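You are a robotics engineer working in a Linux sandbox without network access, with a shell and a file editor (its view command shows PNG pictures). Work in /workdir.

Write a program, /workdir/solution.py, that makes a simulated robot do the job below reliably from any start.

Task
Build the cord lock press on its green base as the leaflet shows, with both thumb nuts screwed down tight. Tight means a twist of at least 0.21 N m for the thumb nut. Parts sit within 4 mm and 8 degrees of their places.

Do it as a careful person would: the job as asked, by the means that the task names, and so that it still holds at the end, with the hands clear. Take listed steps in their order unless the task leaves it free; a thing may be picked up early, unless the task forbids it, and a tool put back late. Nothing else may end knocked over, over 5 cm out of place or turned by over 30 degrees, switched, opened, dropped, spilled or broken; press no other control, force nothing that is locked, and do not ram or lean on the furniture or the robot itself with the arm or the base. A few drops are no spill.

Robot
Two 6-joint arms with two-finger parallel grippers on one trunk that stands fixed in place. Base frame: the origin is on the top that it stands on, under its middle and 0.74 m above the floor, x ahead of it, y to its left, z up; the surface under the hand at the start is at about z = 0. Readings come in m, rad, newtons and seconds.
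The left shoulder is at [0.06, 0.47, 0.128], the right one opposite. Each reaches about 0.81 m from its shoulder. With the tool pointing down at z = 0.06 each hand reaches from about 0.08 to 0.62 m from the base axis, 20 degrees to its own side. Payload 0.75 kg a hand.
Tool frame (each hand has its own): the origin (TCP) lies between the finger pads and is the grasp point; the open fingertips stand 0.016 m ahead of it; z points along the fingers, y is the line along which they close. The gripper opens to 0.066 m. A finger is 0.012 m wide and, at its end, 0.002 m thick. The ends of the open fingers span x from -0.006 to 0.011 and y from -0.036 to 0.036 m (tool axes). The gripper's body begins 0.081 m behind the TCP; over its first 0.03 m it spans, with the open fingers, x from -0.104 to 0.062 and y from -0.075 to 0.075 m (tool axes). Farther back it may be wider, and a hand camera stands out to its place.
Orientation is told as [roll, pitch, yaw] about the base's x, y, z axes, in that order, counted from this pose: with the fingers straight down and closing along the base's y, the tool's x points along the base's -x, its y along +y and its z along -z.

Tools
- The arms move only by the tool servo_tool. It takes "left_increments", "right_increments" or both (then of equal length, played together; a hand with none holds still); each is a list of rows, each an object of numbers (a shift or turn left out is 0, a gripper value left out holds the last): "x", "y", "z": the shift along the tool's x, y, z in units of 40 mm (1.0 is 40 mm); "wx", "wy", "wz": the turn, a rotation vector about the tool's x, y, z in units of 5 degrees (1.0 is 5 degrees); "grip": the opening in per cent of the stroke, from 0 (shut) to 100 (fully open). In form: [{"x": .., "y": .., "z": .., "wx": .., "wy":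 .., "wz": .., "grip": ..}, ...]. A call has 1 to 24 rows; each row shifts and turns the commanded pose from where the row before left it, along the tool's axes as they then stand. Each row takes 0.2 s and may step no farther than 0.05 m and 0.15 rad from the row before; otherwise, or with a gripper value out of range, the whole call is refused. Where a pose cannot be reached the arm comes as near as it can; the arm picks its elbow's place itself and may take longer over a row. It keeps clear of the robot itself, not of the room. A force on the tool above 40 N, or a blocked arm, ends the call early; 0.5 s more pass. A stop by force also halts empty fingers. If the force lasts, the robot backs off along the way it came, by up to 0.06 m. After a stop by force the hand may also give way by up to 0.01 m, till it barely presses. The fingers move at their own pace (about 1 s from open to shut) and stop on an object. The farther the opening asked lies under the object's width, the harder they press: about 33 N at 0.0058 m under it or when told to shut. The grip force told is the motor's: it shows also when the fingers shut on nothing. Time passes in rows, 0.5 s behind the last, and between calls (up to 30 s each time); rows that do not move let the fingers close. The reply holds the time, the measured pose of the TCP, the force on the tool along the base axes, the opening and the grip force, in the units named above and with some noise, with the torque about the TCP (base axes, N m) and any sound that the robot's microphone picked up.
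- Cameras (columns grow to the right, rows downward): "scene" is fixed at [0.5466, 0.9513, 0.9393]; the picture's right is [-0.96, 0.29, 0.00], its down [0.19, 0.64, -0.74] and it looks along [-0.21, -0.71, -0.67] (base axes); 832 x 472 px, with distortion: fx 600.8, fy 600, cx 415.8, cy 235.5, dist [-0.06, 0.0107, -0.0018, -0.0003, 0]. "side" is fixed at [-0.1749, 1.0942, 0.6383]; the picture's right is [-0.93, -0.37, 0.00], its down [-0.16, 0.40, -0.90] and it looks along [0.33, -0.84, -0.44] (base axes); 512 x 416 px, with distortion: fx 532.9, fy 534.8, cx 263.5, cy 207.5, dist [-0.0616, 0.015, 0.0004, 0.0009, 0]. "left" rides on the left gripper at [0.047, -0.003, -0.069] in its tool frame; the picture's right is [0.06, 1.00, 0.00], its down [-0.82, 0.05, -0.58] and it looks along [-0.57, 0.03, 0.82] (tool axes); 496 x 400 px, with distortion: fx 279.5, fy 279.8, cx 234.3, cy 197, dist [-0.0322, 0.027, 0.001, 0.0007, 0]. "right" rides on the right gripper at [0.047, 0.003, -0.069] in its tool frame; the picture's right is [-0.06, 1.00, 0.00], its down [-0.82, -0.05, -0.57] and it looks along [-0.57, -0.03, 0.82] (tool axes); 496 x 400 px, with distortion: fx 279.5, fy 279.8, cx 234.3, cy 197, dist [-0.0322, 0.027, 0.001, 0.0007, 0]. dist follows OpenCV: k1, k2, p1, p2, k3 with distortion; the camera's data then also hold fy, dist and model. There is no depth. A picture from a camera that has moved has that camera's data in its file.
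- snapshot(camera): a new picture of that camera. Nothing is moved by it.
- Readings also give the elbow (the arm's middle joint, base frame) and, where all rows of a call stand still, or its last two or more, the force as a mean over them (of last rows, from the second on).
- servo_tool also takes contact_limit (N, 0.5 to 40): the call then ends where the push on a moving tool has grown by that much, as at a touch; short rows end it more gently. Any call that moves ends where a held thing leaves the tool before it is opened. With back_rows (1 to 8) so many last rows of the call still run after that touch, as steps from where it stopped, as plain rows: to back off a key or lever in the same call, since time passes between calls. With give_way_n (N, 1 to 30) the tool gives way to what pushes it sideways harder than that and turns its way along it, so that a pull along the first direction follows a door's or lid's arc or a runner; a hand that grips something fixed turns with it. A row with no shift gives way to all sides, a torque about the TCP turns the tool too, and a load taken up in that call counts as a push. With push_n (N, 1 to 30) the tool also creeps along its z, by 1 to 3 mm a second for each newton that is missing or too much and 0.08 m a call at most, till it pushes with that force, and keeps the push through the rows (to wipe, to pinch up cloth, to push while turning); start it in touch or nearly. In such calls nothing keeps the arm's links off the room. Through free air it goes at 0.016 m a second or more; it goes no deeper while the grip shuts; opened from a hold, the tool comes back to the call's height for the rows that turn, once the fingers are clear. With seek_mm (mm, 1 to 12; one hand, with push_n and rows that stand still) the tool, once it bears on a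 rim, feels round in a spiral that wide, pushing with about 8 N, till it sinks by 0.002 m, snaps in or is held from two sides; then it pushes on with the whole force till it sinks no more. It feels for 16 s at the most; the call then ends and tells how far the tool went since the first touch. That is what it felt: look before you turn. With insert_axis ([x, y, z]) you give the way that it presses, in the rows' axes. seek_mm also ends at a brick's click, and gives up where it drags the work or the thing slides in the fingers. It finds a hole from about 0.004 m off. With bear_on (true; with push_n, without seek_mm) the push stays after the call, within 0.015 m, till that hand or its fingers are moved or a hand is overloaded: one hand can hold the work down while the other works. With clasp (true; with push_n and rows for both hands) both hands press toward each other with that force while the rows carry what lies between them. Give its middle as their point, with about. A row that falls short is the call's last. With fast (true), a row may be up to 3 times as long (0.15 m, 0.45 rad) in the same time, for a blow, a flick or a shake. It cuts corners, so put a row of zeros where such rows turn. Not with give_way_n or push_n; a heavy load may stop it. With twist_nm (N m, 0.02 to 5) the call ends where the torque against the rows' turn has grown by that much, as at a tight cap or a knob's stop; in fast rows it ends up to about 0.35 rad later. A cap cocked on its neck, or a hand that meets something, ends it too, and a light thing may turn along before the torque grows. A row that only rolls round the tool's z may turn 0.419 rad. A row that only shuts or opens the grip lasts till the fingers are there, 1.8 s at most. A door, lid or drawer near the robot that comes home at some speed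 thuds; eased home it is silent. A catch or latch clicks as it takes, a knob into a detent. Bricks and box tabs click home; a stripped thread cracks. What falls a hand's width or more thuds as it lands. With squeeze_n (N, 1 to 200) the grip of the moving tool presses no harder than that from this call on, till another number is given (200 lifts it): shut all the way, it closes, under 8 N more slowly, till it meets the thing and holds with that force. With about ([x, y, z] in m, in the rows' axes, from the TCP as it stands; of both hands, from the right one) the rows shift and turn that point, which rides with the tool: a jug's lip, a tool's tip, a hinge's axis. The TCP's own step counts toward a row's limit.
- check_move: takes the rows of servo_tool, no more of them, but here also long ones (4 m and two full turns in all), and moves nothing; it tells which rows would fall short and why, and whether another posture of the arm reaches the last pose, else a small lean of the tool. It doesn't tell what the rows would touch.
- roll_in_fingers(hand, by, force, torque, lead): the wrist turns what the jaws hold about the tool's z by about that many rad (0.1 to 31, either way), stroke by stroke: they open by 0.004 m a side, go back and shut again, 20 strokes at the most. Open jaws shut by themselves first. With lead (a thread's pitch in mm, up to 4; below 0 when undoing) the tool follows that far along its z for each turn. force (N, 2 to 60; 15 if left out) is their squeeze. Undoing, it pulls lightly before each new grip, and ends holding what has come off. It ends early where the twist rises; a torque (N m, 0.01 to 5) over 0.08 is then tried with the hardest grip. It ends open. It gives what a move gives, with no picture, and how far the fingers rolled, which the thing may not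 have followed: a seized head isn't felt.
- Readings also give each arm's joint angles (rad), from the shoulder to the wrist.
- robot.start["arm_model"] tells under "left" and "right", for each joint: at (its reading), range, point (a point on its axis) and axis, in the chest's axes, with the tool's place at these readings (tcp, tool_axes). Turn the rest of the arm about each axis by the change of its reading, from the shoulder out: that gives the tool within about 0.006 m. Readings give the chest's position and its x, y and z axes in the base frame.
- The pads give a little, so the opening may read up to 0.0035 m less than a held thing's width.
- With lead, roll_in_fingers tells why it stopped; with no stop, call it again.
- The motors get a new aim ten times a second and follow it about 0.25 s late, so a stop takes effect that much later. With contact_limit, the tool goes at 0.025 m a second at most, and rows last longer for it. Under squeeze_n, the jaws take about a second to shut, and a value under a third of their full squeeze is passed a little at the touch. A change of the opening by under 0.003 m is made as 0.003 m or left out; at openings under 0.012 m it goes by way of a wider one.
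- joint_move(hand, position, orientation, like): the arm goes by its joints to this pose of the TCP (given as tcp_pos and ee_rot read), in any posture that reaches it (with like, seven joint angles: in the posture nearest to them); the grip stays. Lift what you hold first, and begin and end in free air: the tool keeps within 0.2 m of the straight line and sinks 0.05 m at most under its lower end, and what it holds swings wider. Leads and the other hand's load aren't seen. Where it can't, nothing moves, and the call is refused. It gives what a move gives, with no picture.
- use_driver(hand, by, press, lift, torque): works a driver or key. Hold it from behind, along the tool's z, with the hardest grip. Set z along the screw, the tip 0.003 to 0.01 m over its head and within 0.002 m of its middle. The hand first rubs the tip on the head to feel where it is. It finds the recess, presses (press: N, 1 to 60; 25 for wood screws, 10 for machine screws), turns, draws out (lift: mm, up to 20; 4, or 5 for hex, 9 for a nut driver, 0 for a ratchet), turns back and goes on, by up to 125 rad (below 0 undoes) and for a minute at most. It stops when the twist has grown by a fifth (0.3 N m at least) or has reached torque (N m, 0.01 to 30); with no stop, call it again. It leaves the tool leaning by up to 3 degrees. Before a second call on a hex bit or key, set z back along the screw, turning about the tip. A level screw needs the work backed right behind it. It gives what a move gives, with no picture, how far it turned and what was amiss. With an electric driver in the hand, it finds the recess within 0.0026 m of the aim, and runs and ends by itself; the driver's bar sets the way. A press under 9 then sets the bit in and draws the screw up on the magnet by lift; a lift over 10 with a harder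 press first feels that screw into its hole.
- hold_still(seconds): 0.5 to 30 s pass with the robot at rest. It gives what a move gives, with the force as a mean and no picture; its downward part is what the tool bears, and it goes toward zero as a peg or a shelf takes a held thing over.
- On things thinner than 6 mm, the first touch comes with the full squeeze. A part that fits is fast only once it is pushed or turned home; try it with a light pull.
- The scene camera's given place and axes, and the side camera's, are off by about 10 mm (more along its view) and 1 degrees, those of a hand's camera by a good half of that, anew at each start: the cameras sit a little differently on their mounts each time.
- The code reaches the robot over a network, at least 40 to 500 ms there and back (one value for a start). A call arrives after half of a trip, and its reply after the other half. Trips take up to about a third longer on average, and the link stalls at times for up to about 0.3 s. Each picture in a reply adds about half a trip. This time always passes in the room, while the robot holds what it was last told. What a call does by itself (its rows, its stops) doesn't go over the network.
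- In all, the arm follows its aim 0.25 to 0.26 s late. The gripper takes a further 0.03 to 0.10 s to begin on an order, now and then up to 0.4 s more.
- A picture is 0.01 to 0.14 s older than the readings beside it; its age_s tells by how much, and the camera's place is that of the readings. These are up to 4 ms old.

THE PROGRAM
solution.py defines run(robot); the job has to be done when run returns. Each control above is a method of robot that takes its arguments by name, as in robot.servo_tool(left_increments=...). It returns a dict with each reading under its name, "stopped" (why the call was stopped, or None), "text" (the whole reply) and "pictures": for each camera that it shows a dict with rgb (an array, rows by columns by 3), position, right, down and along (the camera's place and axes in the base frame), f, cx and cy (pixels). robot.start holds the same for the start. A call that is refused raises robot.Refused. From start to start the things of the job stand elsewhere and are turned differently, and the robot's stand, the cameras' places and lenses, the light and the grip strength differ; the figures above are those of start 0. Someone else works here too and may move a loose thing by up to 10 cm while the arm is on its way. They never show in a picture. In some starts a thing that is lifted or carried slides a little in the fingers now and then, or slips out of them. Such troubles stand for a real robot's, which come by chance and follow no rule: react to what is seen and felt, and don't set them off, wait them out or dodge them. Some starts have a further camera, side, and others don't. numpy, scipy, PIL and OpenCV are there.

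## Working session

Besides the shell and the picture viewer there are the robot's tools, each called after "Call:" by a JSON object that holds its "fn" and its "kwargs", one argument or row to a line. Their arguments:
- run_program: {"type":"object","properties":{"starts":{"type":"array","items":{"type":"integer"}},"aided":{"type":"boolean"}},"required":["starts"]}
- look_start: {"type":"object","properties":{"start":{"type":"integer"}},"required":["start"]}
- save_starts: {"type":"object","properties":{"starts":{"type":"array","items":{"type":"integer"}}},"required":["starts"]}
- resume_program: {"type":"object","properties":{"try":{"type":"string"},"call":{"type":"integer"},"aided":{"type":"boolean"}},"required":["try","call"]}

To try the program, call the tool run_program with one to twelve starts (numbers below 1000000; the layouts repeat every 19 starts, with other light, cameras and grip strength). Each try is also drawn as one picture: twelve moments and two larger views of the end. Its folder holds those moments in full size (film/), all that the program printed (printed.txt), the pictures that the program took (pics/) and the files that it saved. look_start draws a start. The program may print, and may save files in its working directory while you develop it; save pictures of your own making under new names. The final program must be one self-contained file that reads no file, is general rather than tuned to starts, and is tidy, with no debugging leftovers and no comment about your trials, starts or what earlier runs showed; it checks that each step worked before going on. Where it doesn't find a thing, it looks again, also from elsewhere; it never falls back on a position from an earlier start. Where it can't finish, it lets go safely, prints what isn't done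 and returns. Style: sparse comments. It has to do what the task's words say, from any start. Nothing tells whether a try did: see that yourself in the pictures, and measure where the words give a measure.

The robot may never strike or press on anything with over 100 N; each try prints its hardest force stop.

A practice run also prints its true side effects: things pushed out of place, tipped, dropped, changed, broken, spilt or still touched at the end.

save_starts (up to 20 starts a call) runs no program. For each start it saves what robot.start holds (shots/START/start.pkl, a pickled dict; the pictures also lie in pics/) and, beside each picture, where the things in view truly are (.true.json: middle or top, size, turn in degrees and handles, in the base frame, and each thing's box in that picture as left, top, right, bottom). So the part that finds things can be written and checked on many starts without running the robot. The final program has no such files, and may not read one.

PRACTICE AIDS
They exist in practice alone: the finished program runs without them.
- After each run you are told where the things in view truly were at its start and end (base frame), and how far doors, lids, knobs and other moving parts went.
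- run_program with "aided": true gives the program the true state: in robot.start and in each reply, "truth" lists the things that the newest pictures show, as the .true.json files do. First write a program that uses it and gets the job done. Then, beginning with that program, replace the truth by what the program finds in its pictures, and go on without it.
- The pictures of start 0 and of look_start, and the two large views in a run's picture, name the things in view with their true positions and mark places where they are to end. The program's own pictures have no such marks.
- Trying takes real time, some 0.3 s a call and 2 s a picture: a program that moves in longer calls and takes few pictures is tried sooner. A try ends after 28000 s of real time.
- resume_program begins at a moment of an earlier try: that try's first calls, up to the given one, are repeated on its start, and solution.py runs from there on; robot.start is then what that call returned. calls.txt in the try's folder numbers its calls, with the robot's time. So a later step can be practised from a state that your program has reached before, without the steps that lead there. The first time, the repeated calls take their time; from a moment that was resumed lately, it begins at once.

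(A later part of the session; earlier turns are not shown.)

```bash
cd /workdir; cut -c1-220 runs/014_start4/log.txt | grep -v 'trim\|gripped'
```

```text
[654]   at [-0.18 -0.69 -1.15] F [2.6, 4.0, 2.6] lag [ 7.39  2.39 11.62  2.26 -2.6  10.42]
[655]   at [-0.2  -0.8   0.94] F [0.4, -2.3, 0.1] lag [ 7.36  2.44 10.5   2.35 -5.29  7.5 ]
[656]   at [-0.    0.21  1.93] F [-0.1, -0.9, 8.4] lag [  7.33   2.3   17.36   2.26 -13.83  -2.27]
[656] left 0.0019297436271470403
[657] look missing: []
[657] down tool [ 137.07 -115.23  150.38] q6 -0.213 lag -2 w 0.0262 F [-0.1, -0.9, 8.4] Tz -0.05 [('p', [0.14, -0.04, 0.067], -93.0, 0), ('t', [0.136, -0.112, 0.136], 21.0, 0)]
[658] turned tool [ 136.04 -114.21  149.73] q6 1.480 lag 20 w 0.0258 F [0.8, 1.9, 5.6] Tz 0.12 [('p', [0.14, -0.04, 0.067], -93.0, 0), ('t', [0.136, -0.112, 0.136], -78.0, 0)]
[661] look nut=True [ 136.14 -113.7   128.5 ] T[0.136, -0.112, 0.136] -78.0 0 missing: []
[661] miss [-0.41 -0.35 -1.82] [ -0.29   2.09 -57.26]
[665] turned tool [ 137.28 -113.87  149.01] q6 1.478 lag 22 w 0.0269 F [0.6, -3.7, 3.6] Tz 0.04 [('p', [0.14, -0.04, 0.067], -93.0, 0), ('t', [0.136, -0.112, 0.135], 112.0, 0)]
[668] look nut=True [ 135.81 -113.63  128.26] T[0.136, -0.112, 0.135] 112.0 0 missing: []
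[668] miss [0.77 2.6  0.91] [  0.32   0.11 -57.29]
[673] turned tool [ 137.69 -113.71  148.3 ] q6 1.477 lag 23 w 0.0269 F [-0.4, -4.7, 3.0] Tz 0.02 [('p', [0.14, -0.04, 0.067], -93.0, 0), ('t', [0.136, -0.112, 0.134], -59.0, 0)]
[676] look nut=True [ 136.21 -113.74  127.74] T[0.136, -0.112, 0.134] -60.0 0 missing: []
[676] miss [3.16 2.37 0.56] [ -0.08   0.2  -57.3 ]
[681] turned tool [ 136.49 -113.72  148.04] q6 1.475 lag 25 w 0.0258 F [-2.3, -3.2, 0.3] Tz 0.09 [('p', [0.14, -0.04, 0.067], -93.0, 0), ('t', [0.136, -0.112, 0.134], 132.0, 0)]
[684] look nut=True [ 135.95 -113.72  127.42] T[0.136, -0.112, 0.134] 132.0 0 missing: []
[684] miss [1.75 1.18 0.33] [  0.04  -0.18 -57.3 ]
[689] turned tool [ 136.44 -114.15  146.65] q6 1.482 lag 18 w 0.0258 F [-1.1, 0.3, 1.0] Tz 0.13 [('p', [0.14, -0.04, 0.067], -93.0, 0), ('t', [0.136, -0.112, 0.133], -41.0, 0)]
[692] look nut=True [ 135.92 -113.45  126.59] T[0.136, -0.112, 0.133] -42.0 0 missing: ['collar']
[692] miss [ 1.85 -1.87 -1.48] [  0.16  -0.04 -57.3 ]
[697] turned tool [ 137.04 -113.55  148.34] q6 1.477 lag 23 w 0.0269 F [-1.0, -7.6, 0.2] Tz 0.06 [('p', [0.14, -0.04, 0.067], -93.0, 0), ('t', [0.136, -0.112, 0.133], 148.0, 0)]
[700] look nut=True [ 135.65 -113.89  125.71] T[0.136, -0.112, 0.133] 148.0 0 missing: []
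[700] miss [0.32 1.39 1.76] [  0.14  -0.25 -57.3 ]
[705] turned tool [ 137.73 -113.67  144.77] q6 1.475 lag 25 w 0.0269 F [-0.1, -9.7, 0.0] Tz 0.08 [('p', [0.14, -0.04, 0.067], -93.0, 0), ('t', [0.136, -0.112, 0.132], -23.0, 0)]
[708] look nut=True [ 136.05 -113.68  125.29] T[0.136, -0.112, 0.132] -23.0 0 missing: []
[708] miss [-0.6   2.47 -0.76] [ -0.09   0.22 -57.3 ]
[713] turned tool [ 137.15 -113.91  145.3 ] q6 1.477 lag 23 w 0.0258 F [-1.7, -6.0, -0.4] Tz 0.05 [('p', [0.14, -0.04, 0.067], -93.0, 0), ('t', [0.136, -0.112, 0.131], 168.0, 0)]
[716] look nut=True [ 135.6  -113.96  124.85] T[0.136, -0.112, 0.131] 168.0 0 missing: ['collar']
[716] miss [2.3  1.38 0.42] [  0.05  -0.12 -57.3 ]
[721] turned tool [ 138.5  -114.08  145.56] q6 1.471 lag 29 w 0.0262 F [1.0, -3.8, -0.1] Tz 0.0 [('p', [0.14, -0.04, 0.067], -93.0, 0), ('t', [0.136, -0.112, 0.131], -3.0, 0)]
[724] look nut=True [ 135.57 -113.82  124.08] T[0.136, -0.112, 0.131] -3.0 0 missing: ['collar']
[724] miss [1.31 1.05 1.98] [ -0.07  -0.07 -57.3 ]
[729] turned tool [ 135.86 -113.6   144.46] q6 1.477 lag 23 w 0.0269 F [-1.3, -4.2, 0.3] Tz 0.06 [('p', [0.14, -0.04, 0.067], -93.0, 0), ('t', [0.136, -0.112, 0.13], -173.0, 0)]
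[732] look nut=True [ 135.76 -113.68  123.41] T[0.136, -0.112, 0.13] -174.0 0 missing: ['collar']
[732] miss [1.56 0.64 1.39] [ -0.18  -0.01 -57.3 ]
[737]    step tool [ 135.4  -113.07  141.72] q6 -1.401 lag 24 w 0.0269 F [1.7, 2.4, 4.2] Tz 0.12 [('p', [0.14, -0.04, 0.067], -93.0, 0), ('t', [0.136, -0.112, 0.13], -179.0, 0)]
[738]    step tool [ 135.54 -113.07  141.74] q6 -1.299 lag 22 w 0.0269 F [1.0, 2.3, 3.6] Tz 0.11 [('p', [0.14, -0.04, 0.067], -93.0, 0), ('t', [0.136, -0.112, 0.13], 175.0, 0)]
[739]    step tool [ 135.53 -112.73  141.73] q6 -1.196 lag 19 w 0.0265 F [2.2, 4.3, 4.3] Tz 0.12 [('p', [0.14, -0.04, 0.067], -93.0, 0), ('t', [0.136, -0.112, 0.13], 170.0, 0)]
[740]    step tool [ 135.57 -112.85  141.64] q6 -1.101 lag 24 w 0.0265 F [1.1, 1.7, 3.7] Tz 0.1 [('p', [0.14, -0.04, 0.067], -93.0, 0), ('t', [0.136, -0.112, 0.13], 164.0, 0)]
[741]    step tool [ 135.67 -112.7   141.55] q6 -1.000 lag 23 w 0.0265 F [1.2, 2.9, 3.2] Tz 0.1 [('p', [0.14, -0.04, 0.067], -93.0, 0), ('t', [0.136, -0.112, 0.13], 159.0, 0)]
[742]    step tool [ 135.95 -112.68  141.62] q6 -0.902 lag 25 w 0.0265 F [1.1, 3.4, 3.7] Tz 0.12 [('p', [0.14, -0.04, 0.067], -93.0, 0), ('t', [0.136, -0.112, 0.13], 153.0, 0)]
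[743]    step tool [ 135.94 -112.45  141.49] q6 -0.796 lag 19 w 0.0265 F [2.2, 4.5, 5.2] Tz 0.1 [('p', [0.14, -0.04, 0.067], -93.0, 0), ('t', [0.136, -0.112, 0.13], 147.0, 0)]
[744]    step tool [ 135.97 -112.42  141.52] q6 -0.695 lag 18 w 0.0265 F [2.0, 3.4, 3.9] Tz 0.09 [('p', [0.14, -0.04, 0.067], -93.0, 0), ('t', [0.136, -0.112, 0.13], 141.0, 0)]
[745]    step tool [ 136.32 -112.26  141.38] q6 -0.593 lag 16 w 0.0265 F [2.1, 1.5, 1.9] Tz 0.11 [('p', [0.14, -0.04, 0.067], -93.0, 0), ('t', [0.136, -0.112, 0.13], 136.0, 0)]
[746]    step tool [ 136.38 -112.16  141.44] q6 -0.499 lag 22 w 0.0265 F [0.9, 0.9, 0.1] Tz 0.07 [('p', [0.14, -0.04, 0.067], -93.0, 0), ('t', [0.136, -0.112, 0.13], 130.0, 0)]
[747]    step tool [ 136.34 -112.25  141.31] q6 -0.403 lag 26 w 0.0265 F [2.0, 3.5, 0.0] Tz 0.12 [('p', [0.14, -0.04, 0.067], -93.0, 0), ('t', [0.136, -0.112, 0.13], 125.0, 0)]
[748]    step tool [ 136.39 -112.2   141.4 ] q6 -0.300 lag 23 w 0.0265 F [2.7, 3.6, 1.2] Tz 0.14 [('p', [0.14, -0.04, 0.067], -93.0, 0), ('t', [0.136, -0.112, 0.13], 119.0, 0)]
[749]    step tool [ 136.47 -112.27  141.3 ] q6 -0.204 lag 27 w 0.0265 F [1.0, 0.6, 0.3] Tz 0.05 [('p', [0.14, -0.04, 0.067], -93.0, 0), ('t', [0.136, -0.112, 0.13], 113.0, 0)]
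[750]    step tool [ 136.98 -112.38  141.34] q6 -0.105 lag 28 w 0.0265 F [0.7, -0.2, 1.1] Tz 0.13 [('p', [0.14, -0.04, 0.067], -93.0, 0), ('t', [0.136, -0.112, 0.13], 108.0, 0)]
[751]    step tool [ 137.02 -112.42  141.32] q6 -0.002 lag 25 w 0.0265 F [0.8, -0.6, 0.7] Tz 0.09 [('p', [0.14, -0.04, 0.067], -93.0, 0), ('t', [0.136, -0.112, 0.13], 102.0, 0)]
[752]    step tool [ 137.03 -112.36  141.39] q6 0.093 lag 30 w 0.0265 F [1.5, 4.1, 2.3] Tz 0.14 [('p', [0.14, -0.04, 0.067], -93.0, 0), ('t', [0.136, -0.112, 0.13], 97.0, 0)]
[753]    step tool [ 137.08 -112.43  141.33] q6 0.197 lag 26 w 0.0265 F [2.4, 4.6, 2.1] Tz 0.13 [('p', [0.14, -0.04, 0.067], -93.0, 0), ('t', [0.136, -0.112, 0.13], 90.0, 0)]
[754]    step tool [ 137.01 -112.7   141.41] q6 0.298 lag 25 w 0.0265 F [0.3, -0.2, -2.3] Tz 0.07 [('p', [0.14, -0.04, 0.067], -93.0, 0), ('t', [0.136, -0.112, 0.13], 85.0, 0)]
[755]    step tool [ 137.72 -112.64  141.04] q6 0.396 lag 27 w 0.0265 F [2.8, 3.0, 0.5] Tz 0.11 [('p', [0.14, -0.04, 0.067], -93.0, 0), ('t', [0.136, -0.112, 0.13], 79.0, 0)]
[756]    step tool [ 137.62 -112.85  141.34] q6 0.497 lag 26 w 0.0265 F [1.8, 0.2, -0.2] Tz 0.07 [('p', [0.14, -0.04, 0.067], -93.0, 0), ('t', [0.136, -0.112, 0.13], 74.0, 0)]
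[757]    step tool [ 137.75 -112.76  140.92] q6 0.599 lag 24 w 0.0265 F [1.8, -0.3, -0.7] Tz 0.08 [('p', [0.14, -0.04, 0.067], -93.0, 0), ('t', [0.136, -0.112, 0.13], 68.0, 0)]
[758]    step tool [ 137.71 -112.77  140.93] q6 0.702 lag 21 w 0.0265 F [2.5, 3.3, 1.4] Tz 0.12 [('p', [0.14, -0.04, 0.067], -93.0, 0), ('t', [0.136, -0.112, 0.13], 62.0, 0)]
[759]    step tool [ 137.89 -113.16  140.93] q6 0.801 lag 22 w 0.0265 F [2.5, 0.0, 0.0] Tz 0.07 [('p', [0.14, -0.04, 0.067], -93.0, 0), ('t', [0.136, -0.112, 0.13], 56.0, 0)]
[760]    step tool [ 137.94 -113.17  140.99] q6 0.899 lag 24 w 0.0265 F [2.4, 5.6, 6.5] Tz 0.12 [('p', [0.14, -0.04, 0.067], -93.0, 0), ('t', [0.136, -0.112, 0.13], 51.0, 0)]
[761]    step tool [ 137.84 -113.34  141.36] q6 0.998 lag 25 w 0.0265 F [1.8, 3.7, 4.8] Tz 0.12 [('p', [0.14, -0.04, 0.067], -93.0, 0), ('t', [0.136, -0.112, 0.13], 45.0, 0)]
[762]    step tool [ 137.82 -113.72  141.07] q6 1.096 lag 27 w 0.0265 F [3.2, 4.0, 5.3] Tz 0.11 [('p', [0.14, -0.04, 0.067], -93.0, 0), ('t', [0.136, -0.112, 0.13], 40.0, 0)]
[763]    step tool [ 137.8  -113.8   140.95] q6 1.197 lag 26 w 0.0265 F [3.1, 1.3, 2.5] Tz 0.1 [('p', [0.14, -0.04, 0.067], -93.0, 0), ('t', [0.136, -0.112, 0.13], 34.0, 0)]
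[764]    step tool [ 137.76 -113.78  140.98] q6 1.297 lag 26 w 0.0265 F [2.3, 0.9, 3.2] Tz 0.14 [('p', [0.14, -0.04, 0.067], -93.0, 0), ('t', [0.136, -0.112, 0.13], 28.0, 0)]
[765]    step tool [ 137.84 -113.89  140.89] q6 1.400 lag 23 w 0.0265 F [0.9, 1.0, 2.6] Tz 0.12 [('p', [0.14, -0.04, 0.067], -93.0, 0), ('t', [0.136, -0.112, 0.13], 22.0, 0)]
[766]    step tool [ 137.81 -113.98  140.78] q6 1.497 lag 26 w 0.0265 F [2.8, 3.4, 3.8] Tz 0.16 [('p', [0.14, -0.04, 0.067], -93.0, 0), ('t', [0.136, -0.112, 0.13], 17.0, 0)]
[769] look nut=True [ 135.32 -113.75  122.89] T[0.136, -0.112, 0.13] 17.0 0 missing: ['collar']
[769] miss [-0.59 -0.79 -3.84] [ -0.04  -0.12 -57.3 ]
[772]    step tool [ 135.03 -113.04  144.75] q6 -1.424 lag 24 w 0.0258 F [0.3, -2.5, 0.2] Tz 0.09 [('p', [0.14, -0.04, 0.067], -93.0, 0), ('t', [0.136, -0.112, 0.13], 12.0, 0)]
[773]    step tool [ 135.42 -112.84  144.53] q6 -1.325 lag 25 w 0.0258 F [-0.4, -2.8, 0.4] Tz 0.07 [('p', [0.14, -0.04, 0.067], -93.0, 0), ('t', [0.136, -0.112, 0.13], 7.0, 0)]
[774]    step tool [ 135.42 -112.86  144.51] q6 -1.222 lag 22 w 0.0258 F [0.0, -0.5, 0.3] Tz 0.09 [('p', [0.14, -0.04, 0.067], -93.0, 0), ('t', [0.136, -0.112, 0.13], 1.0, 0)]
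[775]    step tool [ 135.53 -112.53  144.78] q6 -1.124 lag 24 w 0.0258 F [-0.6, -4.3, -0.3] Tz 0.09 [('p', [0.14, -0.04, 0.067], -93.0, 0), ('t', [0.136, -0.112, 0.13], -5.0, 0)]
[776]    step tool [ 135.65 -112.53  144.8 ] q6 -1.022 lag 22 w 0.0258 F [1.6, 0.1, -0.2] Tz 0.09 [('p', [0.14, -0.04, 0.067], -93.0, 0), ('t', [0.136, -0.112, 0.13], -10.0, 0)]
[777]    step tool [ 135.8  -112.36  144.73] q6 -0.916 lag 16 w 0.0258 F [0.8, -1.1, 0.9] Tz 0.1 [('p', [0.14, -0.04, 0.067], -93.0, 0), ('t', [0.136, -0.112, 0.13], -16.0, 0)]
[778]    step tool [ 135.85 -112.31  144.82] q6 -0.820 lag 20 w 0.0258 F [1.1, -1.4, 0.4] Tz 0.11 [('p', [0.14, -0.04, 0.067], -93.0, 0), ('t', [0.136, -0.112, 0.13], -22.0, 0)]
[779]    step tool [ 135.84 -112.61  144.87] q6 -0.723 lag 23 w 0.0258 F [-0.9, -5.9, -0.5] Tz 0.08 [('p', [0.14, -0.04, 0.067], -93.0, 0), ('t', [0.136, -0.112, 0.13], -27.0, 0)]
[780]    step tool [ 135.91 -112.4   144.5 ] q6 -0.618 lag 18 w 0.0258 F [0.6, -2.9, 0.8] Tz 0.1 [('p', [0.14, -0.04, 0.067], -93.0, 0), ('t', [0.136, -0.112, 0.13], -33.0, 0)]
[781]    step tool [ 136.2  -112.4   144.58] q6 -0.518 lag 18 w 0.0258 F [0.5, -2.5, 0.8] Tz 0.09 [('p', [0.14, -0.04, 0.067], -93.0, 0), ('t', [0.136, -0.112, 0.13], -39.0, 0)]
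[782]    step tool [ 136.22 -112.36  144.52] q6 -0.419 lag 19 w 0.0258 F [1.1, -3.1, 0.3] Tz 0.07 [('p', [0.14, -0.04, 0.067], -93.0, 0), ('t', [0.136, -0.112, 0.129], -45.0, 0)]
[783]    step tool [ 136.25 -112.42  144.47] q6 -0.321 lag 21 w 0.0258 F [-1.0, -4.4, -0.1] Tz 0.04 [('p', [0.14, -0.04, 0.067], -93.0, 0), ('t', [0.136, -0.112, 0.129], -50.0, 0)]
[784]    step tool [ 136.78 -112.55  144.46] q6 -0.222 lag 22 w 0.0258 F [1.6, 2.5, 1.9] Tz 0.11 [('p', [0.14, -0.04, 0.067], -93.0, 0), ('t', [0.136, -0.112, 0.129], -56.0, 0)]
[785]    step tool [ 136.77 -112.5   144.54] q6 -0.122 lag 22 w 0.0258 F [0.8, -1.7, -0.6] Tz 0.1 [('p', [0.14, -0.04, 0.067], -93.0, 0), ('t', [0.136, -0.112, 0.129], -62.0, 0)]
[786]    step tool [ 136.88 -112.58  144.56] q6 -0.021 lag 21 w 0.0258 F [1.7, -1.7, 0.8] Tz 0.07 [('p', [0.14, -0.04, 0.067], -93.0, 0), ('t', [0.136, -0.112, 0.129], -68.0, 0)]
[787]    step tool [ 136.91 -112.63  144.53] q6 0.080 lag 20 w 0.0258 F [2.2, 0.9, 0.0] Tz 0.08 [('p', [0.14, -0.04, 0.067], -93.0, 0), ('t', [0.136, -0.112, 0.129], -73.0, 0)]
[788]    step tool [ 137.29 -112.78  144.43] q6 0.176 lag 24 w 0.0258 F [1.5, -0.2, -0.3] Tz 0.14 [('p', [0.14, -0.04, 0.067], -93.0, 0), ('t', [0.136, -0.112, 0.129], -79.0, 0)]
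[789]    step tool [ 137.38 -112.71  144.56] q6 0.278 lag 22 w 0.0258 F [0.8, -1.8, 0.3] Tz 0.07 [('p', [0.14, -0.04, 0.067], -93.0, 0), ('t', [0.136, -0.112, 0.129], -85.0, 0)]
[790]    step tool [ 137.38 -112.77  144.49] q6 0.377 lag 23 w 0.0258 F [2.4, -1.7, 0.4] Tz 0.04 [('p', [0.14, -0.04, 0.067], -93.0, 0), ('t', [0.136, -0.112, 0.129], -90.0, 0)]
[791]    step tool [ 137.4  -112.75  144.48] q6 0.471 lag 29 w 0.0258 F [1.3, -0.7, 0.3] Tz 0.1 [('p', [0.14, -0.04, 0.067], -93.0, 0), ('t', [0.136, -0.112, 0.129], -96.0, 0)]
[792]    step tool [ 137.84 -112.91  144.41] q6 0.576 lag 24 w 0.0258 F [2.0, -1.9, -0.5] Tz 0.06 [('p', [0.14, -0.04, 0.067], -93.0, 0), ('t', [0.136, -0.112, 0.129], -102.0, 0)]
[793]    step tool [ 137.83 -113.1   144.4 ] q6 0.677 lag 23 w 0.0258 F [0.4, -1.7, 0.8] Tz 0.04 [('p', [0.14, -0.04, 0.067], -93.0, 0), ('t', [0.136, -0.112, 0.129], -108.0, 0)]
[794]    step tool [ 137.89 -113.07  144.43] q6 0.773 lag 27 w 0.0258 F [2.6, 1.5, 1.3] Tz 0.12 [('p', [0.14, -0.04, 0.067], -93.0, 0), ('t', [0.136, -0.112, 0.129], -113.0, 0)]
[795]    step tool [ 137.95 -113.13  144.4 ] q6 0.871 lag 29 w 0.0258 F [1.6, 0.3, 0.1] Tz 0.13 [('p', [0.14, -0.04, 0.067], -93.0, 0), ('t', [0.136, -0.112, 0.129], -119.0, 0)]
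[796]    step tool [ 137.95 -113.15  144.37] q6 0.969 lag 31 w 0.0258 F [2.7, -0.6, -0.4] Tz 0.11 [('p', [0.14, -0.04, 0.067], -93.0, 0), ('t', [0.136, -0.112, 0.129], -124.0, 0)]
[797]    step tool [ 137.9 -113.2  144.3] q6 1.073 lag 27 w 0.0258 F [1.7, -1.2, -0.3] Tz 0.12 [('p', [0.14, -0.04, 0.067], -93.0, 0), ('t', [0.136, -0.112, 0.129], -130.0, 0)]
[798]    step tool [ 137.85 -113.53  144.32] q6 1.171 lag 29 w 0.0258 F [3.2, -2.0, 0.4] Tz 0.09 [('p', [0.14, -0.04, 0.067], -93.0, 0), ('t', [0.136, -0.112, 0.129], -136.0, 0)]
[799]    step tool [ 137.83 -113.58  144.24] q6 1.274 lag 26 w 0.0258 F [2.4, -1.0, 0.2] Tz 0.14 [('p', [0.14, -0.04, 0.067], -93.0, 0), ('t', [0.136, -0.112, 0.129], -142.0, 0)]
[800]    step tool [ 137.79 -113.57  144.23] q6 1.372 lag 28 w 0.0258 F [1.8, -0.8, 0.7] Tz 0.15 [('p', [0.14, -0.04, 0.067], -93.0, 0), ('t', [0.136, -0.112, 0.129], -147.0, 0)]
[801]    step tool [ 137.68 -114.01  144.14] q6 1.471 lag 29 w 0.0258 F [1.0, -3.6, -0.6] Tz 0.09 [('p', [0.14, -0.04, 0.067], -93.0, 0), ('t', [0.136, -0.112, 0.129], -153.0, 0)]
[804] look nut=True [ 135.38 -113.59  122.02] T[0.136, -0.112, 0.129] -153.0 0 missing: []
[804] miss [-0.16  1.27  2.1 ] [  0.07  -0.19 -57.3 ]
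[808]    step tool [ 135.97 -113.59  144.22] q6 -1.412 lag 23 w 0.0265 F [2.2, 8.6, 3.0] Tz 0.1 [('p', [0.14, -0.04, 0.067], -93.0, 0), ('t', [0.136, -0.112, 0.129], -159.0, 0)]
[809]    step tool [ 136.05 -113.47  144.18] q6 -1.311 lag 22 w 0.0265 F [1.1, 10.9, 0.8] Tz 0.13 [('p', [0.14, -0.04, 0.067], -93.0, 0), ('t', [0.136, -0.112, 0.129], -165.0, 0)]
< truncated lines 104-231 >
...3.0, 0)]
[957]    step tool [ 136.12 -113.74  140.14] q6 -1.220 lag 29 w 0.0258 F [0.2, 3.8, 0.6] Tz 0.14 [('p', [0.14, -0.04, 0.067], -93.0, 0), ('t', [0.136, -0.112, 0.127], -140.0, 0)]
[958]    step tool [ 136.2  -113.7   140.22] q6 -1.124 lag 33 w 0.0258 F [0.6, 3.7, -0.2] Tz 0.1 [('p', [0.14, -0.04, 0.067], -93.0, 0), ('t', [0.136, -0.112, 0.127], -145.0, 0)]
[959]    step tool [ 136.25 -113.64  140.19] q6 -1.025 lag 34 w 0.0258 F [-0.1, 0.5, -0.2] Tz 0.11 [('p', [0.14, -0.04, 0.067], -93.0, 0), ('t', [0.136, -0.112, 0.127], -151.0, 0)]
[960]    step tool [ 136.5  -113.66  140.25] q6 -0.922 lag 31 w 0.0258 F [-0.2, 4.1, 2.3] Tz 0.17 [('p', [0.14, -0.04, 0.067], -93.0, 0), ('t', [0.136, -0.112, 0.127], -157.0, 0)]
[961]    step tool [ 136.55 -113.26  139.75] q6 -0.822 lag 31 w 0.0258 F [0.3, 4.1, 1.1] Tz 0.13 [('p', [0.14, -0.04, 0.067], -93.0, 0), ('t', [0.136, -0.112, 0.127], -163.0, 0)]
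[962]    step tool [ 136.49 -113.29  139.67] q6 -0.724 lag 33 w 0.0258 F [-0.1, 2.9, 1.9] Tz 0.15 [('p', [0.14, -0.04, 0.067], -93.0, 0), ('t', [0.136, -0.112, 0.127], -168.0, 0)]
[963]    step tool [ 136.6  -113.31  139.68] q6 -0.620 lag 29 w 0.0258 F [1.9, 2.8, -1.4] Tz 0.07 [('p', [0.14, -0.04, 0.067], -93.0, 0), ('t', [0.136, -0.112, 0.127], -174.0, 0)]
[964]    step tool [ 136.59 -113.3   139.7 ] q6 -0.522 lag 31 w 0.0258 F [1.6, 4.3, -0.5] Tz 0.13 [('p', [0.14, -0.04, 0.067], -93.0, 0), ('t', [0.136, -0.112, 0.127], 180.0, 0)]
[965]    step tool [ 136.52 -113.29  139.71] q6 -0.429 lag 38 w 0.0258 F [1.2, 6.4, 1.5] Tz 0.16 [('p', [0.14, -0.04, 0.067], -93.0, 0), ('t', [0.136, -0.112, 0.127], 175.0, 0)]
[966]    step tool [ 136.66 -113.32  139.7 ] q6 -0.325 lag 34 w 0.0258 F [0.2, 2.8, 1.9] Tz 0.08 [('p', [0.14, -0.04, 0.067], -93.0, 0), ('t', [0.136, -0.112, 0.126], 169.0, 0)]
[967]    step tool [ 136.67 -113.27  140.02] q6 -0.222 lag 31 w 0.0258 F [-0.1, 0.2, -1.8] Tz 0.12 [('p', [0.14, -0.04, 0.067], -93.0, 0), ('t', [0.136, -0.112, 0.126], 163.0, 0)]
[968]    step tool [ 136.72 -113.34  140.04] q6 -0.126 lag 35 w 0.0258 F [0.9, 6.0, 1.6] Tz 0.13 [('p', [0.14, -0.04, 0.067], -93.0, 0), ('t', [0.136, -0.112, 0.126], 157.0, 0)]
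[969]    step tool [ 136.66 -113.34  140.05] q6 -0.024 lag 33 w 0.0258 F [0.0, 2.7, -1.2] Tz 0.11 [('p', [0.14, -0.04, 0.067], -93.0, 0), ('t', [0.136, -0.112, 0.126], 151.0, 0)]
[970]    step tool [ 136.75 -113.39  139.99] q6 0.080 lag 29 w 0.0258 F [1.0, 5.8, 3.6] Tz 0.09 [('p', [0.14, -0.04, 0.067], -93.0, 0), ('t', [0.136, -0.112, 0.126], 145.0, 0)]
[971]    step tool [ 137.01 -113.46  139.98] q6 0.178 lag 31 w 0.0258 F [0.0, 3.5, 0.6] Tz 0.12 [('p', [0.14, -0.04, 0.067], -93.0, 0), ('t', [0.136, -0.112, 0.126], 139.0, 0)]
[972]    step tool [ 136.98 -113.47  139.98] q6 0.281 lag 28 w 0.0258 F [-0.1, 3.3, -0.3] Tz 0.09 [('p', [0.14, -0.04, 0.067], -93.0, 0), ('t', [0.136, -0.112, 0.126], 133.0, 0)]
[973]    step tool [ 136.93 -113.47  139.97] q6 0.377 lag 32 w 0.0258 F [0.8, 4.6, 2.6] Tz 0.16 [('p', [0.14, -0.04, 0.067], -93.0, 0), ('t', [0.136, -0.112, 0.126], 128.0, 0)]
[974]    step tool [ 137.05 -113.52  139.91] q6 0.480 lag 29 w 0.0258 F [2.5, 7.2, 5.8] Tz 0.15 [('p', [0.14, -0.04, 0.067], -93.0, 0), ('t', [0.136, -0.112, 0.126], 122.0, 0)]
[975]    step tool [ 136.96 -113.53  139.9 ] q6 0.581 lag 28 w 0.0258 F [0.8, 3.1, -0.4] Tz 0.1 [('p', [0.14, -0.04, 0.067], -93.0, 0), ('t', [0.136, -0.112, 0.126], 116.0, 0)]
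[976]    step tool [ 136.96 -113.53  139.9 ] q6 0.675 lag 34 w 0.0258 F [1.3, 6.0, 2.3] Tz 0.15 [('p', [0.14, -0.04, 0.067], -93.0, 0), ('t', [0.136, -0.112, 0.126], 111.0, 0)]
[977]    step tool [ 137.04 -113.62  139.81] q6 0.777 lag 32 w 0.0258 F [2.4, 5.8, 2.8] Tz 0.17 [('p', [0.14, -0.04, 0.067], -93.0, 0), ('t', [0.136, -0.112, 0.126], 105.0, 0)]
[978]    step tool [ 136.92 -113.87  139.63] q6 0.880 lag 29 w 0.0258 F [2.1, 6.7, 2.6] Tz 0.13 [('p', [0.14, -0.04, 0.067], -93.0, 0), ('t', [0.136, -0.112, 0.126], 99.0, 0)]
[979]    step tool [ 136.93 -113.94  139.54] q6 0.976 lag 33 w 0.0258 F [1.1, 3.7, 1.7] Tz 0.13 [('p', [0.14, -0.04, 0.067], -93.0, 0), ('t', [0.136, -0.112, 0.126], 93.0, 0)]
[980]    step tool [ 137.18 -113.9   139.65] q6 1.072 lag 37 w 0.0258 F [0.5, 2.8, 1.0] Tz 0.13 [('p', [0.14, -0.04, 0.067], -93.0, 0), ('t', [0.136, -0.112, 0.126], 88.0, 0)]
[981]    step tool [ 137.03 -114.25  139.64] q6 1.178 lag 31 w 0.0258 F [1.8, 3.9, 3.0] Tz 0.11 [('p', [0.14, -0.04, 0.067], -93.0, 0), ('t', [0.136, -0.112, 0.126], 82.0, 0)]
[982]    step tool [ 137.09 -114.29  139.6 ] q6 1.276 lag 33 w 0.0258 F [0.0, -0.5, 0.6] Tz 0.13 [('p', [0.14, -0.04, 0.067], -93.0, 0), ('t', [0.136, -0.112, 0.126], 76.0, 0)]
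[983]    step tool [ 137.05 -114.25  139.64] q6 1.374 lag 35 w 0.0258 F [1.0, 2.6, 0.2] Tz 0.1 [('p', [0.14, -0.04, 0.067], -93.0, 0), ('t', [0.136, -0.112, 0.126], 70.0, 0)]
[984]    step tool [ 137.08 -114.37  139.48] q6 1.471 lag 38 w 0.0258 F [-0.1, 3.1, 2.5] Tz 0.14 [('p', [0.14, -0.04, 0.067], -93.0, 0), ('t', [0.136, -0.112, 0.126], 65.0, 0)]
[987] look nut=True [ 135.54 -113.66  119.17] T[0.136, -0.112, 0.126] 65.0 0 missing: ['bar']
[987] miss [ 1.18 -2.44 -1.56] [ -0.15  -0.47 -57.29]
[992]    step tool [ 137.4  -114.09  139.54] q6 -1.422 lag 37 w 0.0265 F [-1.9, -5.4, -0.9] Tz 0.14 [('p', [0.14, -0.04, 0.067], -93.0, 0), ('t', [0.136, -0.112, 0.126], 59.0, 0)]
[993]    step tool [ 137.35 -114.22  139.38] q6 -1.321 lag 36 w 0.0265 F [-0.3, -4.2, 0.3] Tz 0.13 [('p', [0.14, -0.04, 0.067], -93.0, 0), ('t', [0.136, -0.112, 0.126], 53.0, 0)]
[994]    step tool [ 137.37 -114.51  139.47] q6 -1.222 lag 37 w 0.0265 F [0.3, -4.0, -0.3] Tz 0.18 [('p', [0.14, -0.04, 0.067], -93.0, 0), ('t', [0.136, -0.112, 0.126], 48.0, 0)]
[995]    step tool [ 137.39 -114.19  139.72] q6 -1.121 lag 36 w 0.0265 F [-0.1, -3.8, 0.4] Tz 0.15 [('p', [0.14, -0.04, 0.067], -93.0, 0), ('t', [0.136, -0.112, 0.126], 42.0, 0)]
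[996]    step tool [ 137.27 -114.51  139.74] q6 -1.021 lag 36 w 0.0265 F [0.1, -2.8, -0.2] Tz 0.15 [('p', [0.14, -0.04, 0.067], -93.0, 0), ('t', [0.136, -0.112, 0.126], 36.0, 0)]
[997]    step tool [ 137.27 -114.53  139.72] q6 -0.922 lag 37 w 0.0265 F [-0.2, -6.0, 0.0] Tz 0.16 [('p', [0.14, -0.04, 0.067], -93.0, 0), ('t', [0.136, -0.112, 0.126], 30.0, 0)]
[998]    step tool [ 137.07 -114.64  139.77] q6 -0.824 lag 39 w 0.0265 F [-0.9, -5.0, 0.7] Tz 0.19 [('p', [0.14, -0.04, 0.067], -93.0, 0), ('t', [0.136, -0.112, 0.126], 25.0, 0)]
[999]    step tool [ 137.14 -114.71  139.72] q6 -0.727 lag 43 w 0.0265 F [-0.6, -3.8, 0.2] Tz 0.19 [('p', [0.14, -0.04, 0.067], -93.0, 0), ('t', [0.136, -0.112, 0.126], 19.0, 0)]
[1000]    step tool [ 136.89 -114.86  139.58] q6 -0.623 lag 38 w 0.0265 F [-1.6, -5.9, -2.1] Tz 0.18 [('p', [0.14, -0.04, 0.067], -93.0, 0), ('t', [0.136, -0.112, 0.126], 13.0, 0)]
[1001]    step tool [ 136.82 -114.69  139.68] q6 -0.525 lag 40 w 0.0265 F [-0.8, -5.5, -2.9] Tz 0.13 [('p', [0.14, -0.04, 0.067], -93.0, 0), ('t', [0.136, -0.112, 0.126], 8.0, 0)]
[1002]    step tool [ 136.71 -115.    139.72] q6 -0.429 lag 44 w 0.0265 F [-2.2, -4.7, -2.7] Tz 0.14 [('p', [0.14, -0.04, 0.067], -93.0, 0), ('t', [0.136, -0.112, 0.126], 2.0, 0)]
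[1003]    step tool [ 136.73 -115.01  139.7 ] q6 -0.326 lag 41 w 0.0265 F [-0.5, -5.7, -2.7] Tz 0.16 [('p', [0.14, -0.04, 0.067], -93.0, 0), ('t', [0.136, -0.112, 0.126], -4.0, 0)]
[1004]    step tool [ 136.23 -115.19  139.81] q6 -0.225 lag 40 w 0.0265 F [-0.2, -2.1, 0.1] Tz 0.22 [('p', [0.14, -0.04, 0.067], -93.0, 0), ('t', [0.136, -0.112, 0.126], -10.0, 0)]
[1005]    step tool [ 136.11 -115.17  139.79] q6 -0.120 lag 35 w 0.0265 F [-1.0, -3.2, 0.0] Tz 0.15 [('p', [0.14, -0.04, 0.067], -93.0, 0), ('t', [0.136, -0.112, 0.126], -16.0, 0)]
[1006]    step tool [ 136.17 -114.99  139.59] q6 -0.023 lag 38 w 0.0265 F [0.5, -0.3, -0.4] Tz 0.14 [('p', [0.14, -0.04, 0.067], -93.0, 0), ('t', [0.136, -0.112, 0.126], -21.0, 0)]
[1007]    step tool [ 136.15 -114.91  139.66] q6 0.082 lag 33 w 0.0265 F [-0.7, -2.0, 0.3] Tz 0.12 [('p', [0.14, -0.04, 0.067], -93.0, 0), ('t', [0.136, -0.112, 0.126], -27.0, 0)]
[1008]    step tool [ 136.12 -114.94  139.61] q6 0.173 lag 42 w 0.0265 F [-0.8, -2.6, -0.1] Tz 0.16 [('p', [0.14, -0.04, 0.067], -93.0, 0), ('t', [0.136, -0.112, 0.126], -33.0, 0)]
[1009]    step tool [ 136.08 -114.84  139.7 ] q6 0.279 lag 36 w 0.0265 F [-1.9, -3.4, -2.8] Tz 0.16 [('p', [0.14, -0.04, 0.067], -93.0, 0), ('t', [0.136, -0.112, 0.126], -39.0, 0)]
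[1010]    step tool [ 135.87 -114.81  139.67] q6 0.382 lag 33 w 0.0265 F [-1.8, -5.9, -0.2] Tz 0.16 [('p', [0.14, -0.04, 0.067], -93.0, 0), ('t', [0.136, -0.112, 0.126], -45.0, 0)]
[1011]    step tool [ 135.85 -114.76  139.7 ] q6 0.469 lag 46 w 0.0265 F [-0.8, -5.7, 0.5] Tz 0.2 [('p', [0.14, -0.04, 0.067], -93.0, 0), ('t', [0.136, -0.112, 0.126], -50.0, 0)]
[1012]    step tool [ 135.53 -114.59  139.22] q6 0.576 lag 39 w 0.0265 F [-2.2, -4.7, 0.0] Tz 0.17 [('p', [0.14, -0.04, 0.067], -93.0, 0), ('t', [0.136, -0.112, 0.126], -56.0, 0)]
[1013]    step tool [ 135.79 -114.58  139.29] q6 0.675 lag 40 w 0.0265 F [-2.1, -4.2, 0.0] Tz 0.13 [('p', [0.14, -0.04, 0.067], -93.0, 0), ('t', [0.136, -0.112, 0.126], -61.0, 0)]
[1014]    step tool [ 135.5  -114.56  139.21] q6 0.775 lag 40 w 0.0265 F [-1.0, -4.5, -1.4] Tz 0.17 [('p', [0.14, -0.04, 0.067], -93.0, 0), ('t', [0.136, -0.112, 0.126], -67.0, 0)]
[1015]    step tool [ 135.72 -114.19  139.55] q6 0.873 lag 43 w 0.0265 F [-1.5, -5.1, -0.5] Tz 0.18 [('p', [0.14, -0.04, 0.067], -93.0, 0), ('t', [0.136, -0.112, 0.126], -73.0, 0)]
[1016]    step tool [ 135.36 -114.1   139.53] q6 0.979 lag 36 w 0.0265 F [-0.1, 0.9, 0.4] Tz 0.2 [('p', [0.14, -0.04, 0.067], -93.0, 0), ('t', [0.136, -0.112, 0.126], -79.0, 0)]
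[1017]    step tool [ 135.34 -114.13  139.46] q6 1.072 lag 43 w 0.0265 F [-2.3, -5.5, -6.2] Tz 0.15 [('p', [0.14, -0.04, 0.067], -93.0, 0), ('t', [0.136, -0.112, 0.126], -84.0, 0)]
[1018]    step tool [ 135.37 -114.07  139.51] q6 1.168 lag 47 w 0.0265 F [-1.4, -3.7, -6.3] Tz 0.19 [('p', [0.14, -0.04, 0.067], -93.0, 0), ('t', [0.136, -0.112, 0.126], -90.0, 0)]
[1019]    step tool [ 135.09 -113.99  139.52] q6 1.276 lag 40 w 0.0265 F [-0.6, -2.5, -5.4] Tz 0.21 [('p', [0.14, -0.04, 0.067], -93.0, 0), ('t', [0.136, -0.112, 0.126], -96.0, 0)]
[1020]    step tool [ 135.2  -113.59  138.99] q6 1.370 lag 45 w 0.0265 F [-1.3, -1.0, -2.3] Tz 0.21 [('p', [0.14, -0.04, 0.067], -93.0, 0), ('t', [0.136, -0.112, 0.126], -101.0, 0)]
[1021]    step tool [ 135.21 -113.55  139.02] q6 1.473 lag 42 w 0.0265 F [-1.9, -0.9, 0.2] Tz 0.15 [('p', [0.14, -0.04, 0.067], -93.0, 0), ('t', [0.136, -0.112, 0.126], -107.0, 0)]
[1024] look nut=True [ 135.22 -113.67  118.89] T[0.136, -0.112, 0.126] -108.0 0 missing: ['bar']
[1024] miss [2.67 0.25 0.45] [  0.17  -0.43 -57.29]
[1028]    step tool [ 135.09 -113.41  137.65] q6 -1.431 lag 38 w 0.0269 F [0.6, -1.1, 2.0] Tz 0.25 [('p', [0.14, -0.04, 0.067], -93.0, 0), ('t', [0.136, -0.112, 0.126], -113.0, 0)]
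[1029]    step tool [ 135.09 -113.18  137.49] q6 -1.335 lag 42 w 0.0269 F [1.6, 1.8, 4.2] Tz 0.28 [('p', [0.14, -0.04, 0.067], -93.0, 0), ('t', [0.136, -0.112, 0.125], -118.0, 0)]
[1030]    step tool [ 135.13 -113.11  137.59] q6 -1.234 lag 41 w 0.0269 F [0.5, -1.7, 2.1] Tz 0.21 [('p', [0.14, -0.04, 0.067], -93.0, 0), ('t', [0.136, -0.112, 0.125], -124.0, 0)]
[1031]    step tool [ 135.16 -113.08  137.61] q6 -1.133 lag 40 w 0.0269 F [1.9, 2.1, 1.7] Tz 0.24 [('p', [0.14, -0.04, 0.067], -93.0, 0), ('t', [0.136, -0.112, 0.125], -130.0, 0)]
[1032]    step tool [ 135.24 -112.8   137.43] q6 -1.037 lag 44 w 0.0269 F [1.0, 4.3, 4.0] Tz 0.31 [('p', [0.14, -0.04, 0.067], -93.0, 0), ('t', [0.136, -0.112, 0.125], -131.0, 0)]
[1033]    step tool [ 135.53 -112.57  137.35] q6 -0.929 lag 35 w 0.0265 F [1.1, 0.8, 2.8] Tz 0.18 [('p', [0.14, -0.04, 0.067], -93.0, 0), ('t', [0.136, -0.112, 0.125], -131.0, 0)]
[1034]    step tool [ 135.6  -112.87  137.53] q6 -0.840 lag 46 w 0.0258 F [0.3, 1.0, 1.6] Tz 0.15 [('p', [0.14, -0.04, 0.067], -93.0, 0), ('t', [0.136, -0.112, 0.125], -131.0, 0)]
[1035]    step tool [ 135.95 -113.35  137.52] q6 -0.747 lag 53 w 0.0258 F [2.3, 1.2, 1.6] Tz 0.52 [('p', [0.14, -0.04, 0.067], -93.0, 0), ('t', [0.136, -0.112, 0.125], -131.0, 0)]
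[1036]    step tool [ 136.6  -114.49  137.51] q6 -0.649 lag 55 w 0.0265 F [2.2, -2.4, 2.4] Tz 0.57 [('p', [0.14, -0.04, 0.067], -93.0, 0), ('t', [0.136, -0.112, 0.125], -131.0, 0)]
[1037]    step tool [ 137.05 -115.77  137.3 ] q6 -0.552 lag 58 w 0.0269 F [2.2, -1.6, 4.7] Tz 0.49 [('p', [0.14, -0.04, 0.067], -93.0, 0), ('t', [0.136, -0.112, 0.125], -131.0, 0)]
[1038]    step tool [ 136.8  -117.14  137.33] q6 -0.447 lag 54 w 0.0265 F [0.7, -5.4, 4.9] Tz 0.46 [('p', [0.14, -0.04, 0.067], -93.0, 0), ('t', [0.136, -0.112, 0.125], -131.0, 0)]
[1039]    step tool [ 136.42 -118.46  137.33] q6 -0.346 lag 53 w 0.0258 F [1.9, -4.4, 9.4] Tz 0.43 [('p', [0.14, -0.04, 0.067], -93.0, 0), ('t', [0.136, -0.112, 0.125], -131.0, 0)]
[1040]    step tool [ 136.03 -119.76  137.27] q6 -0.250 lag 57 w 0.0255 F [1.3, -6.8, 7.8] Tz 0.48 [('p', [0.14, -0.04, 0.067], -93.0, 0), ('t', [0.136, -0.112, 0.125], -131.0, 0)]
[1041]    step tool [ 135.61 -121.07  137.1 ] q6 -0.150 lag 57 w 0.0248 F [0.9, -8.3, 9.9] Tz 0.54 [('p', [0.14, -0.04, 0.067], -93.0, 0), ('t', [0.136, -0.112, 0.125], -131.0, 0)]
[1042]    step tool [ 134.91 -122.    137.39] q6 -0.051 lag 58 w 0.0245 F [2.2, -8.1, 10.4] Tz 0.67 [('p', [0.14, -0.04, 0.067], -93.0, 0), ('t', [0.136, -0.112, 0.125], -131.0, 0)]
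[1043]    step tool [ 133.15 -122.97  137.14] q6 0.059 lag 47 w 0.0228 F [-2.1, -14.0, 9.2] Tz 0.21 [('p', [0.14, -0.04, 0.067], -93.0, 0), ('t', [0.136, -0.112, 0.125], -131.0, 0)]
[1044]    step tool [ 132.2  -123.89  136.93] q6 0.161 lag 46 w 0.0218 F [-1.7, -12.9, 11.2] Tz 0.3 [('p', [0.14, -0.04, 0.067], -93.0, 0), ('t', [0.136, -0.112, 0.125], -131.0, 0)]
[1045]    step tool [ 130.88 -124.44  137.41] q6 0.250 lag 56 w 0.0214 F [-3.0, -17.2, 9.9] Tz 0.62 [('p', [0.14, -0.04, 0.067], -93.0, 0), ('t', [0.136, -0.112, 0.125], -131.0, 0)]
[1046]    step tool [ 128.82 -124.71  136.76] q6 0.368 lag 39 w 0.0194 F [-5.8, -20.4, 7.3] Tz -0.04 [('p', [0.14, -0.04, 0.067], -93.0, 0), ('t', [0.136, -0.112, 0.125], -131.0, 0)]
[1047]    step tool [ 127.25 -124.48  136.64] q6 0.469 lag 38 w 0.0177 F [-6.1, -18.7, 10.6] Tz 0.05 [('p', [0.14, -0.04, 0.067], -93.0, 0), ('t', [0.136, -0.112, 0.125], -131.0, 0)]
[1048]    step tool [ 125.36 -124.44  136.73] q6 0.562 lag 45 w 0.0163 F [-6.0, -18.7, 10.5] Tz 0.16 [('p', [0.14, -0.04, 0.067], -93.0, 0), ('t', [0.136, -0.112, 0.125], -131.0, 0)]
[1049] (f"the {self.side} arm stopped: {reply['stopped']}")
<run_path>.Trouble: the right arm stopped: stopped in row 2 (right hand): the held thing left the tool; the commanded pose is now the measured one

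[1051] look missing: ['base', 'collar', 'plate', 'nut']
[1051] end tool [ 128.22 -125.78  136.29] q6 0.670 lag -0 w 0.0456 F [-0.4, -3.1, -0.1] Tz -0.02 [('p', [0.143, -0.037, 0.067], -91.0, 0), ('t', [0.142, -0.109, 0.125], -129.0, 0)]
```

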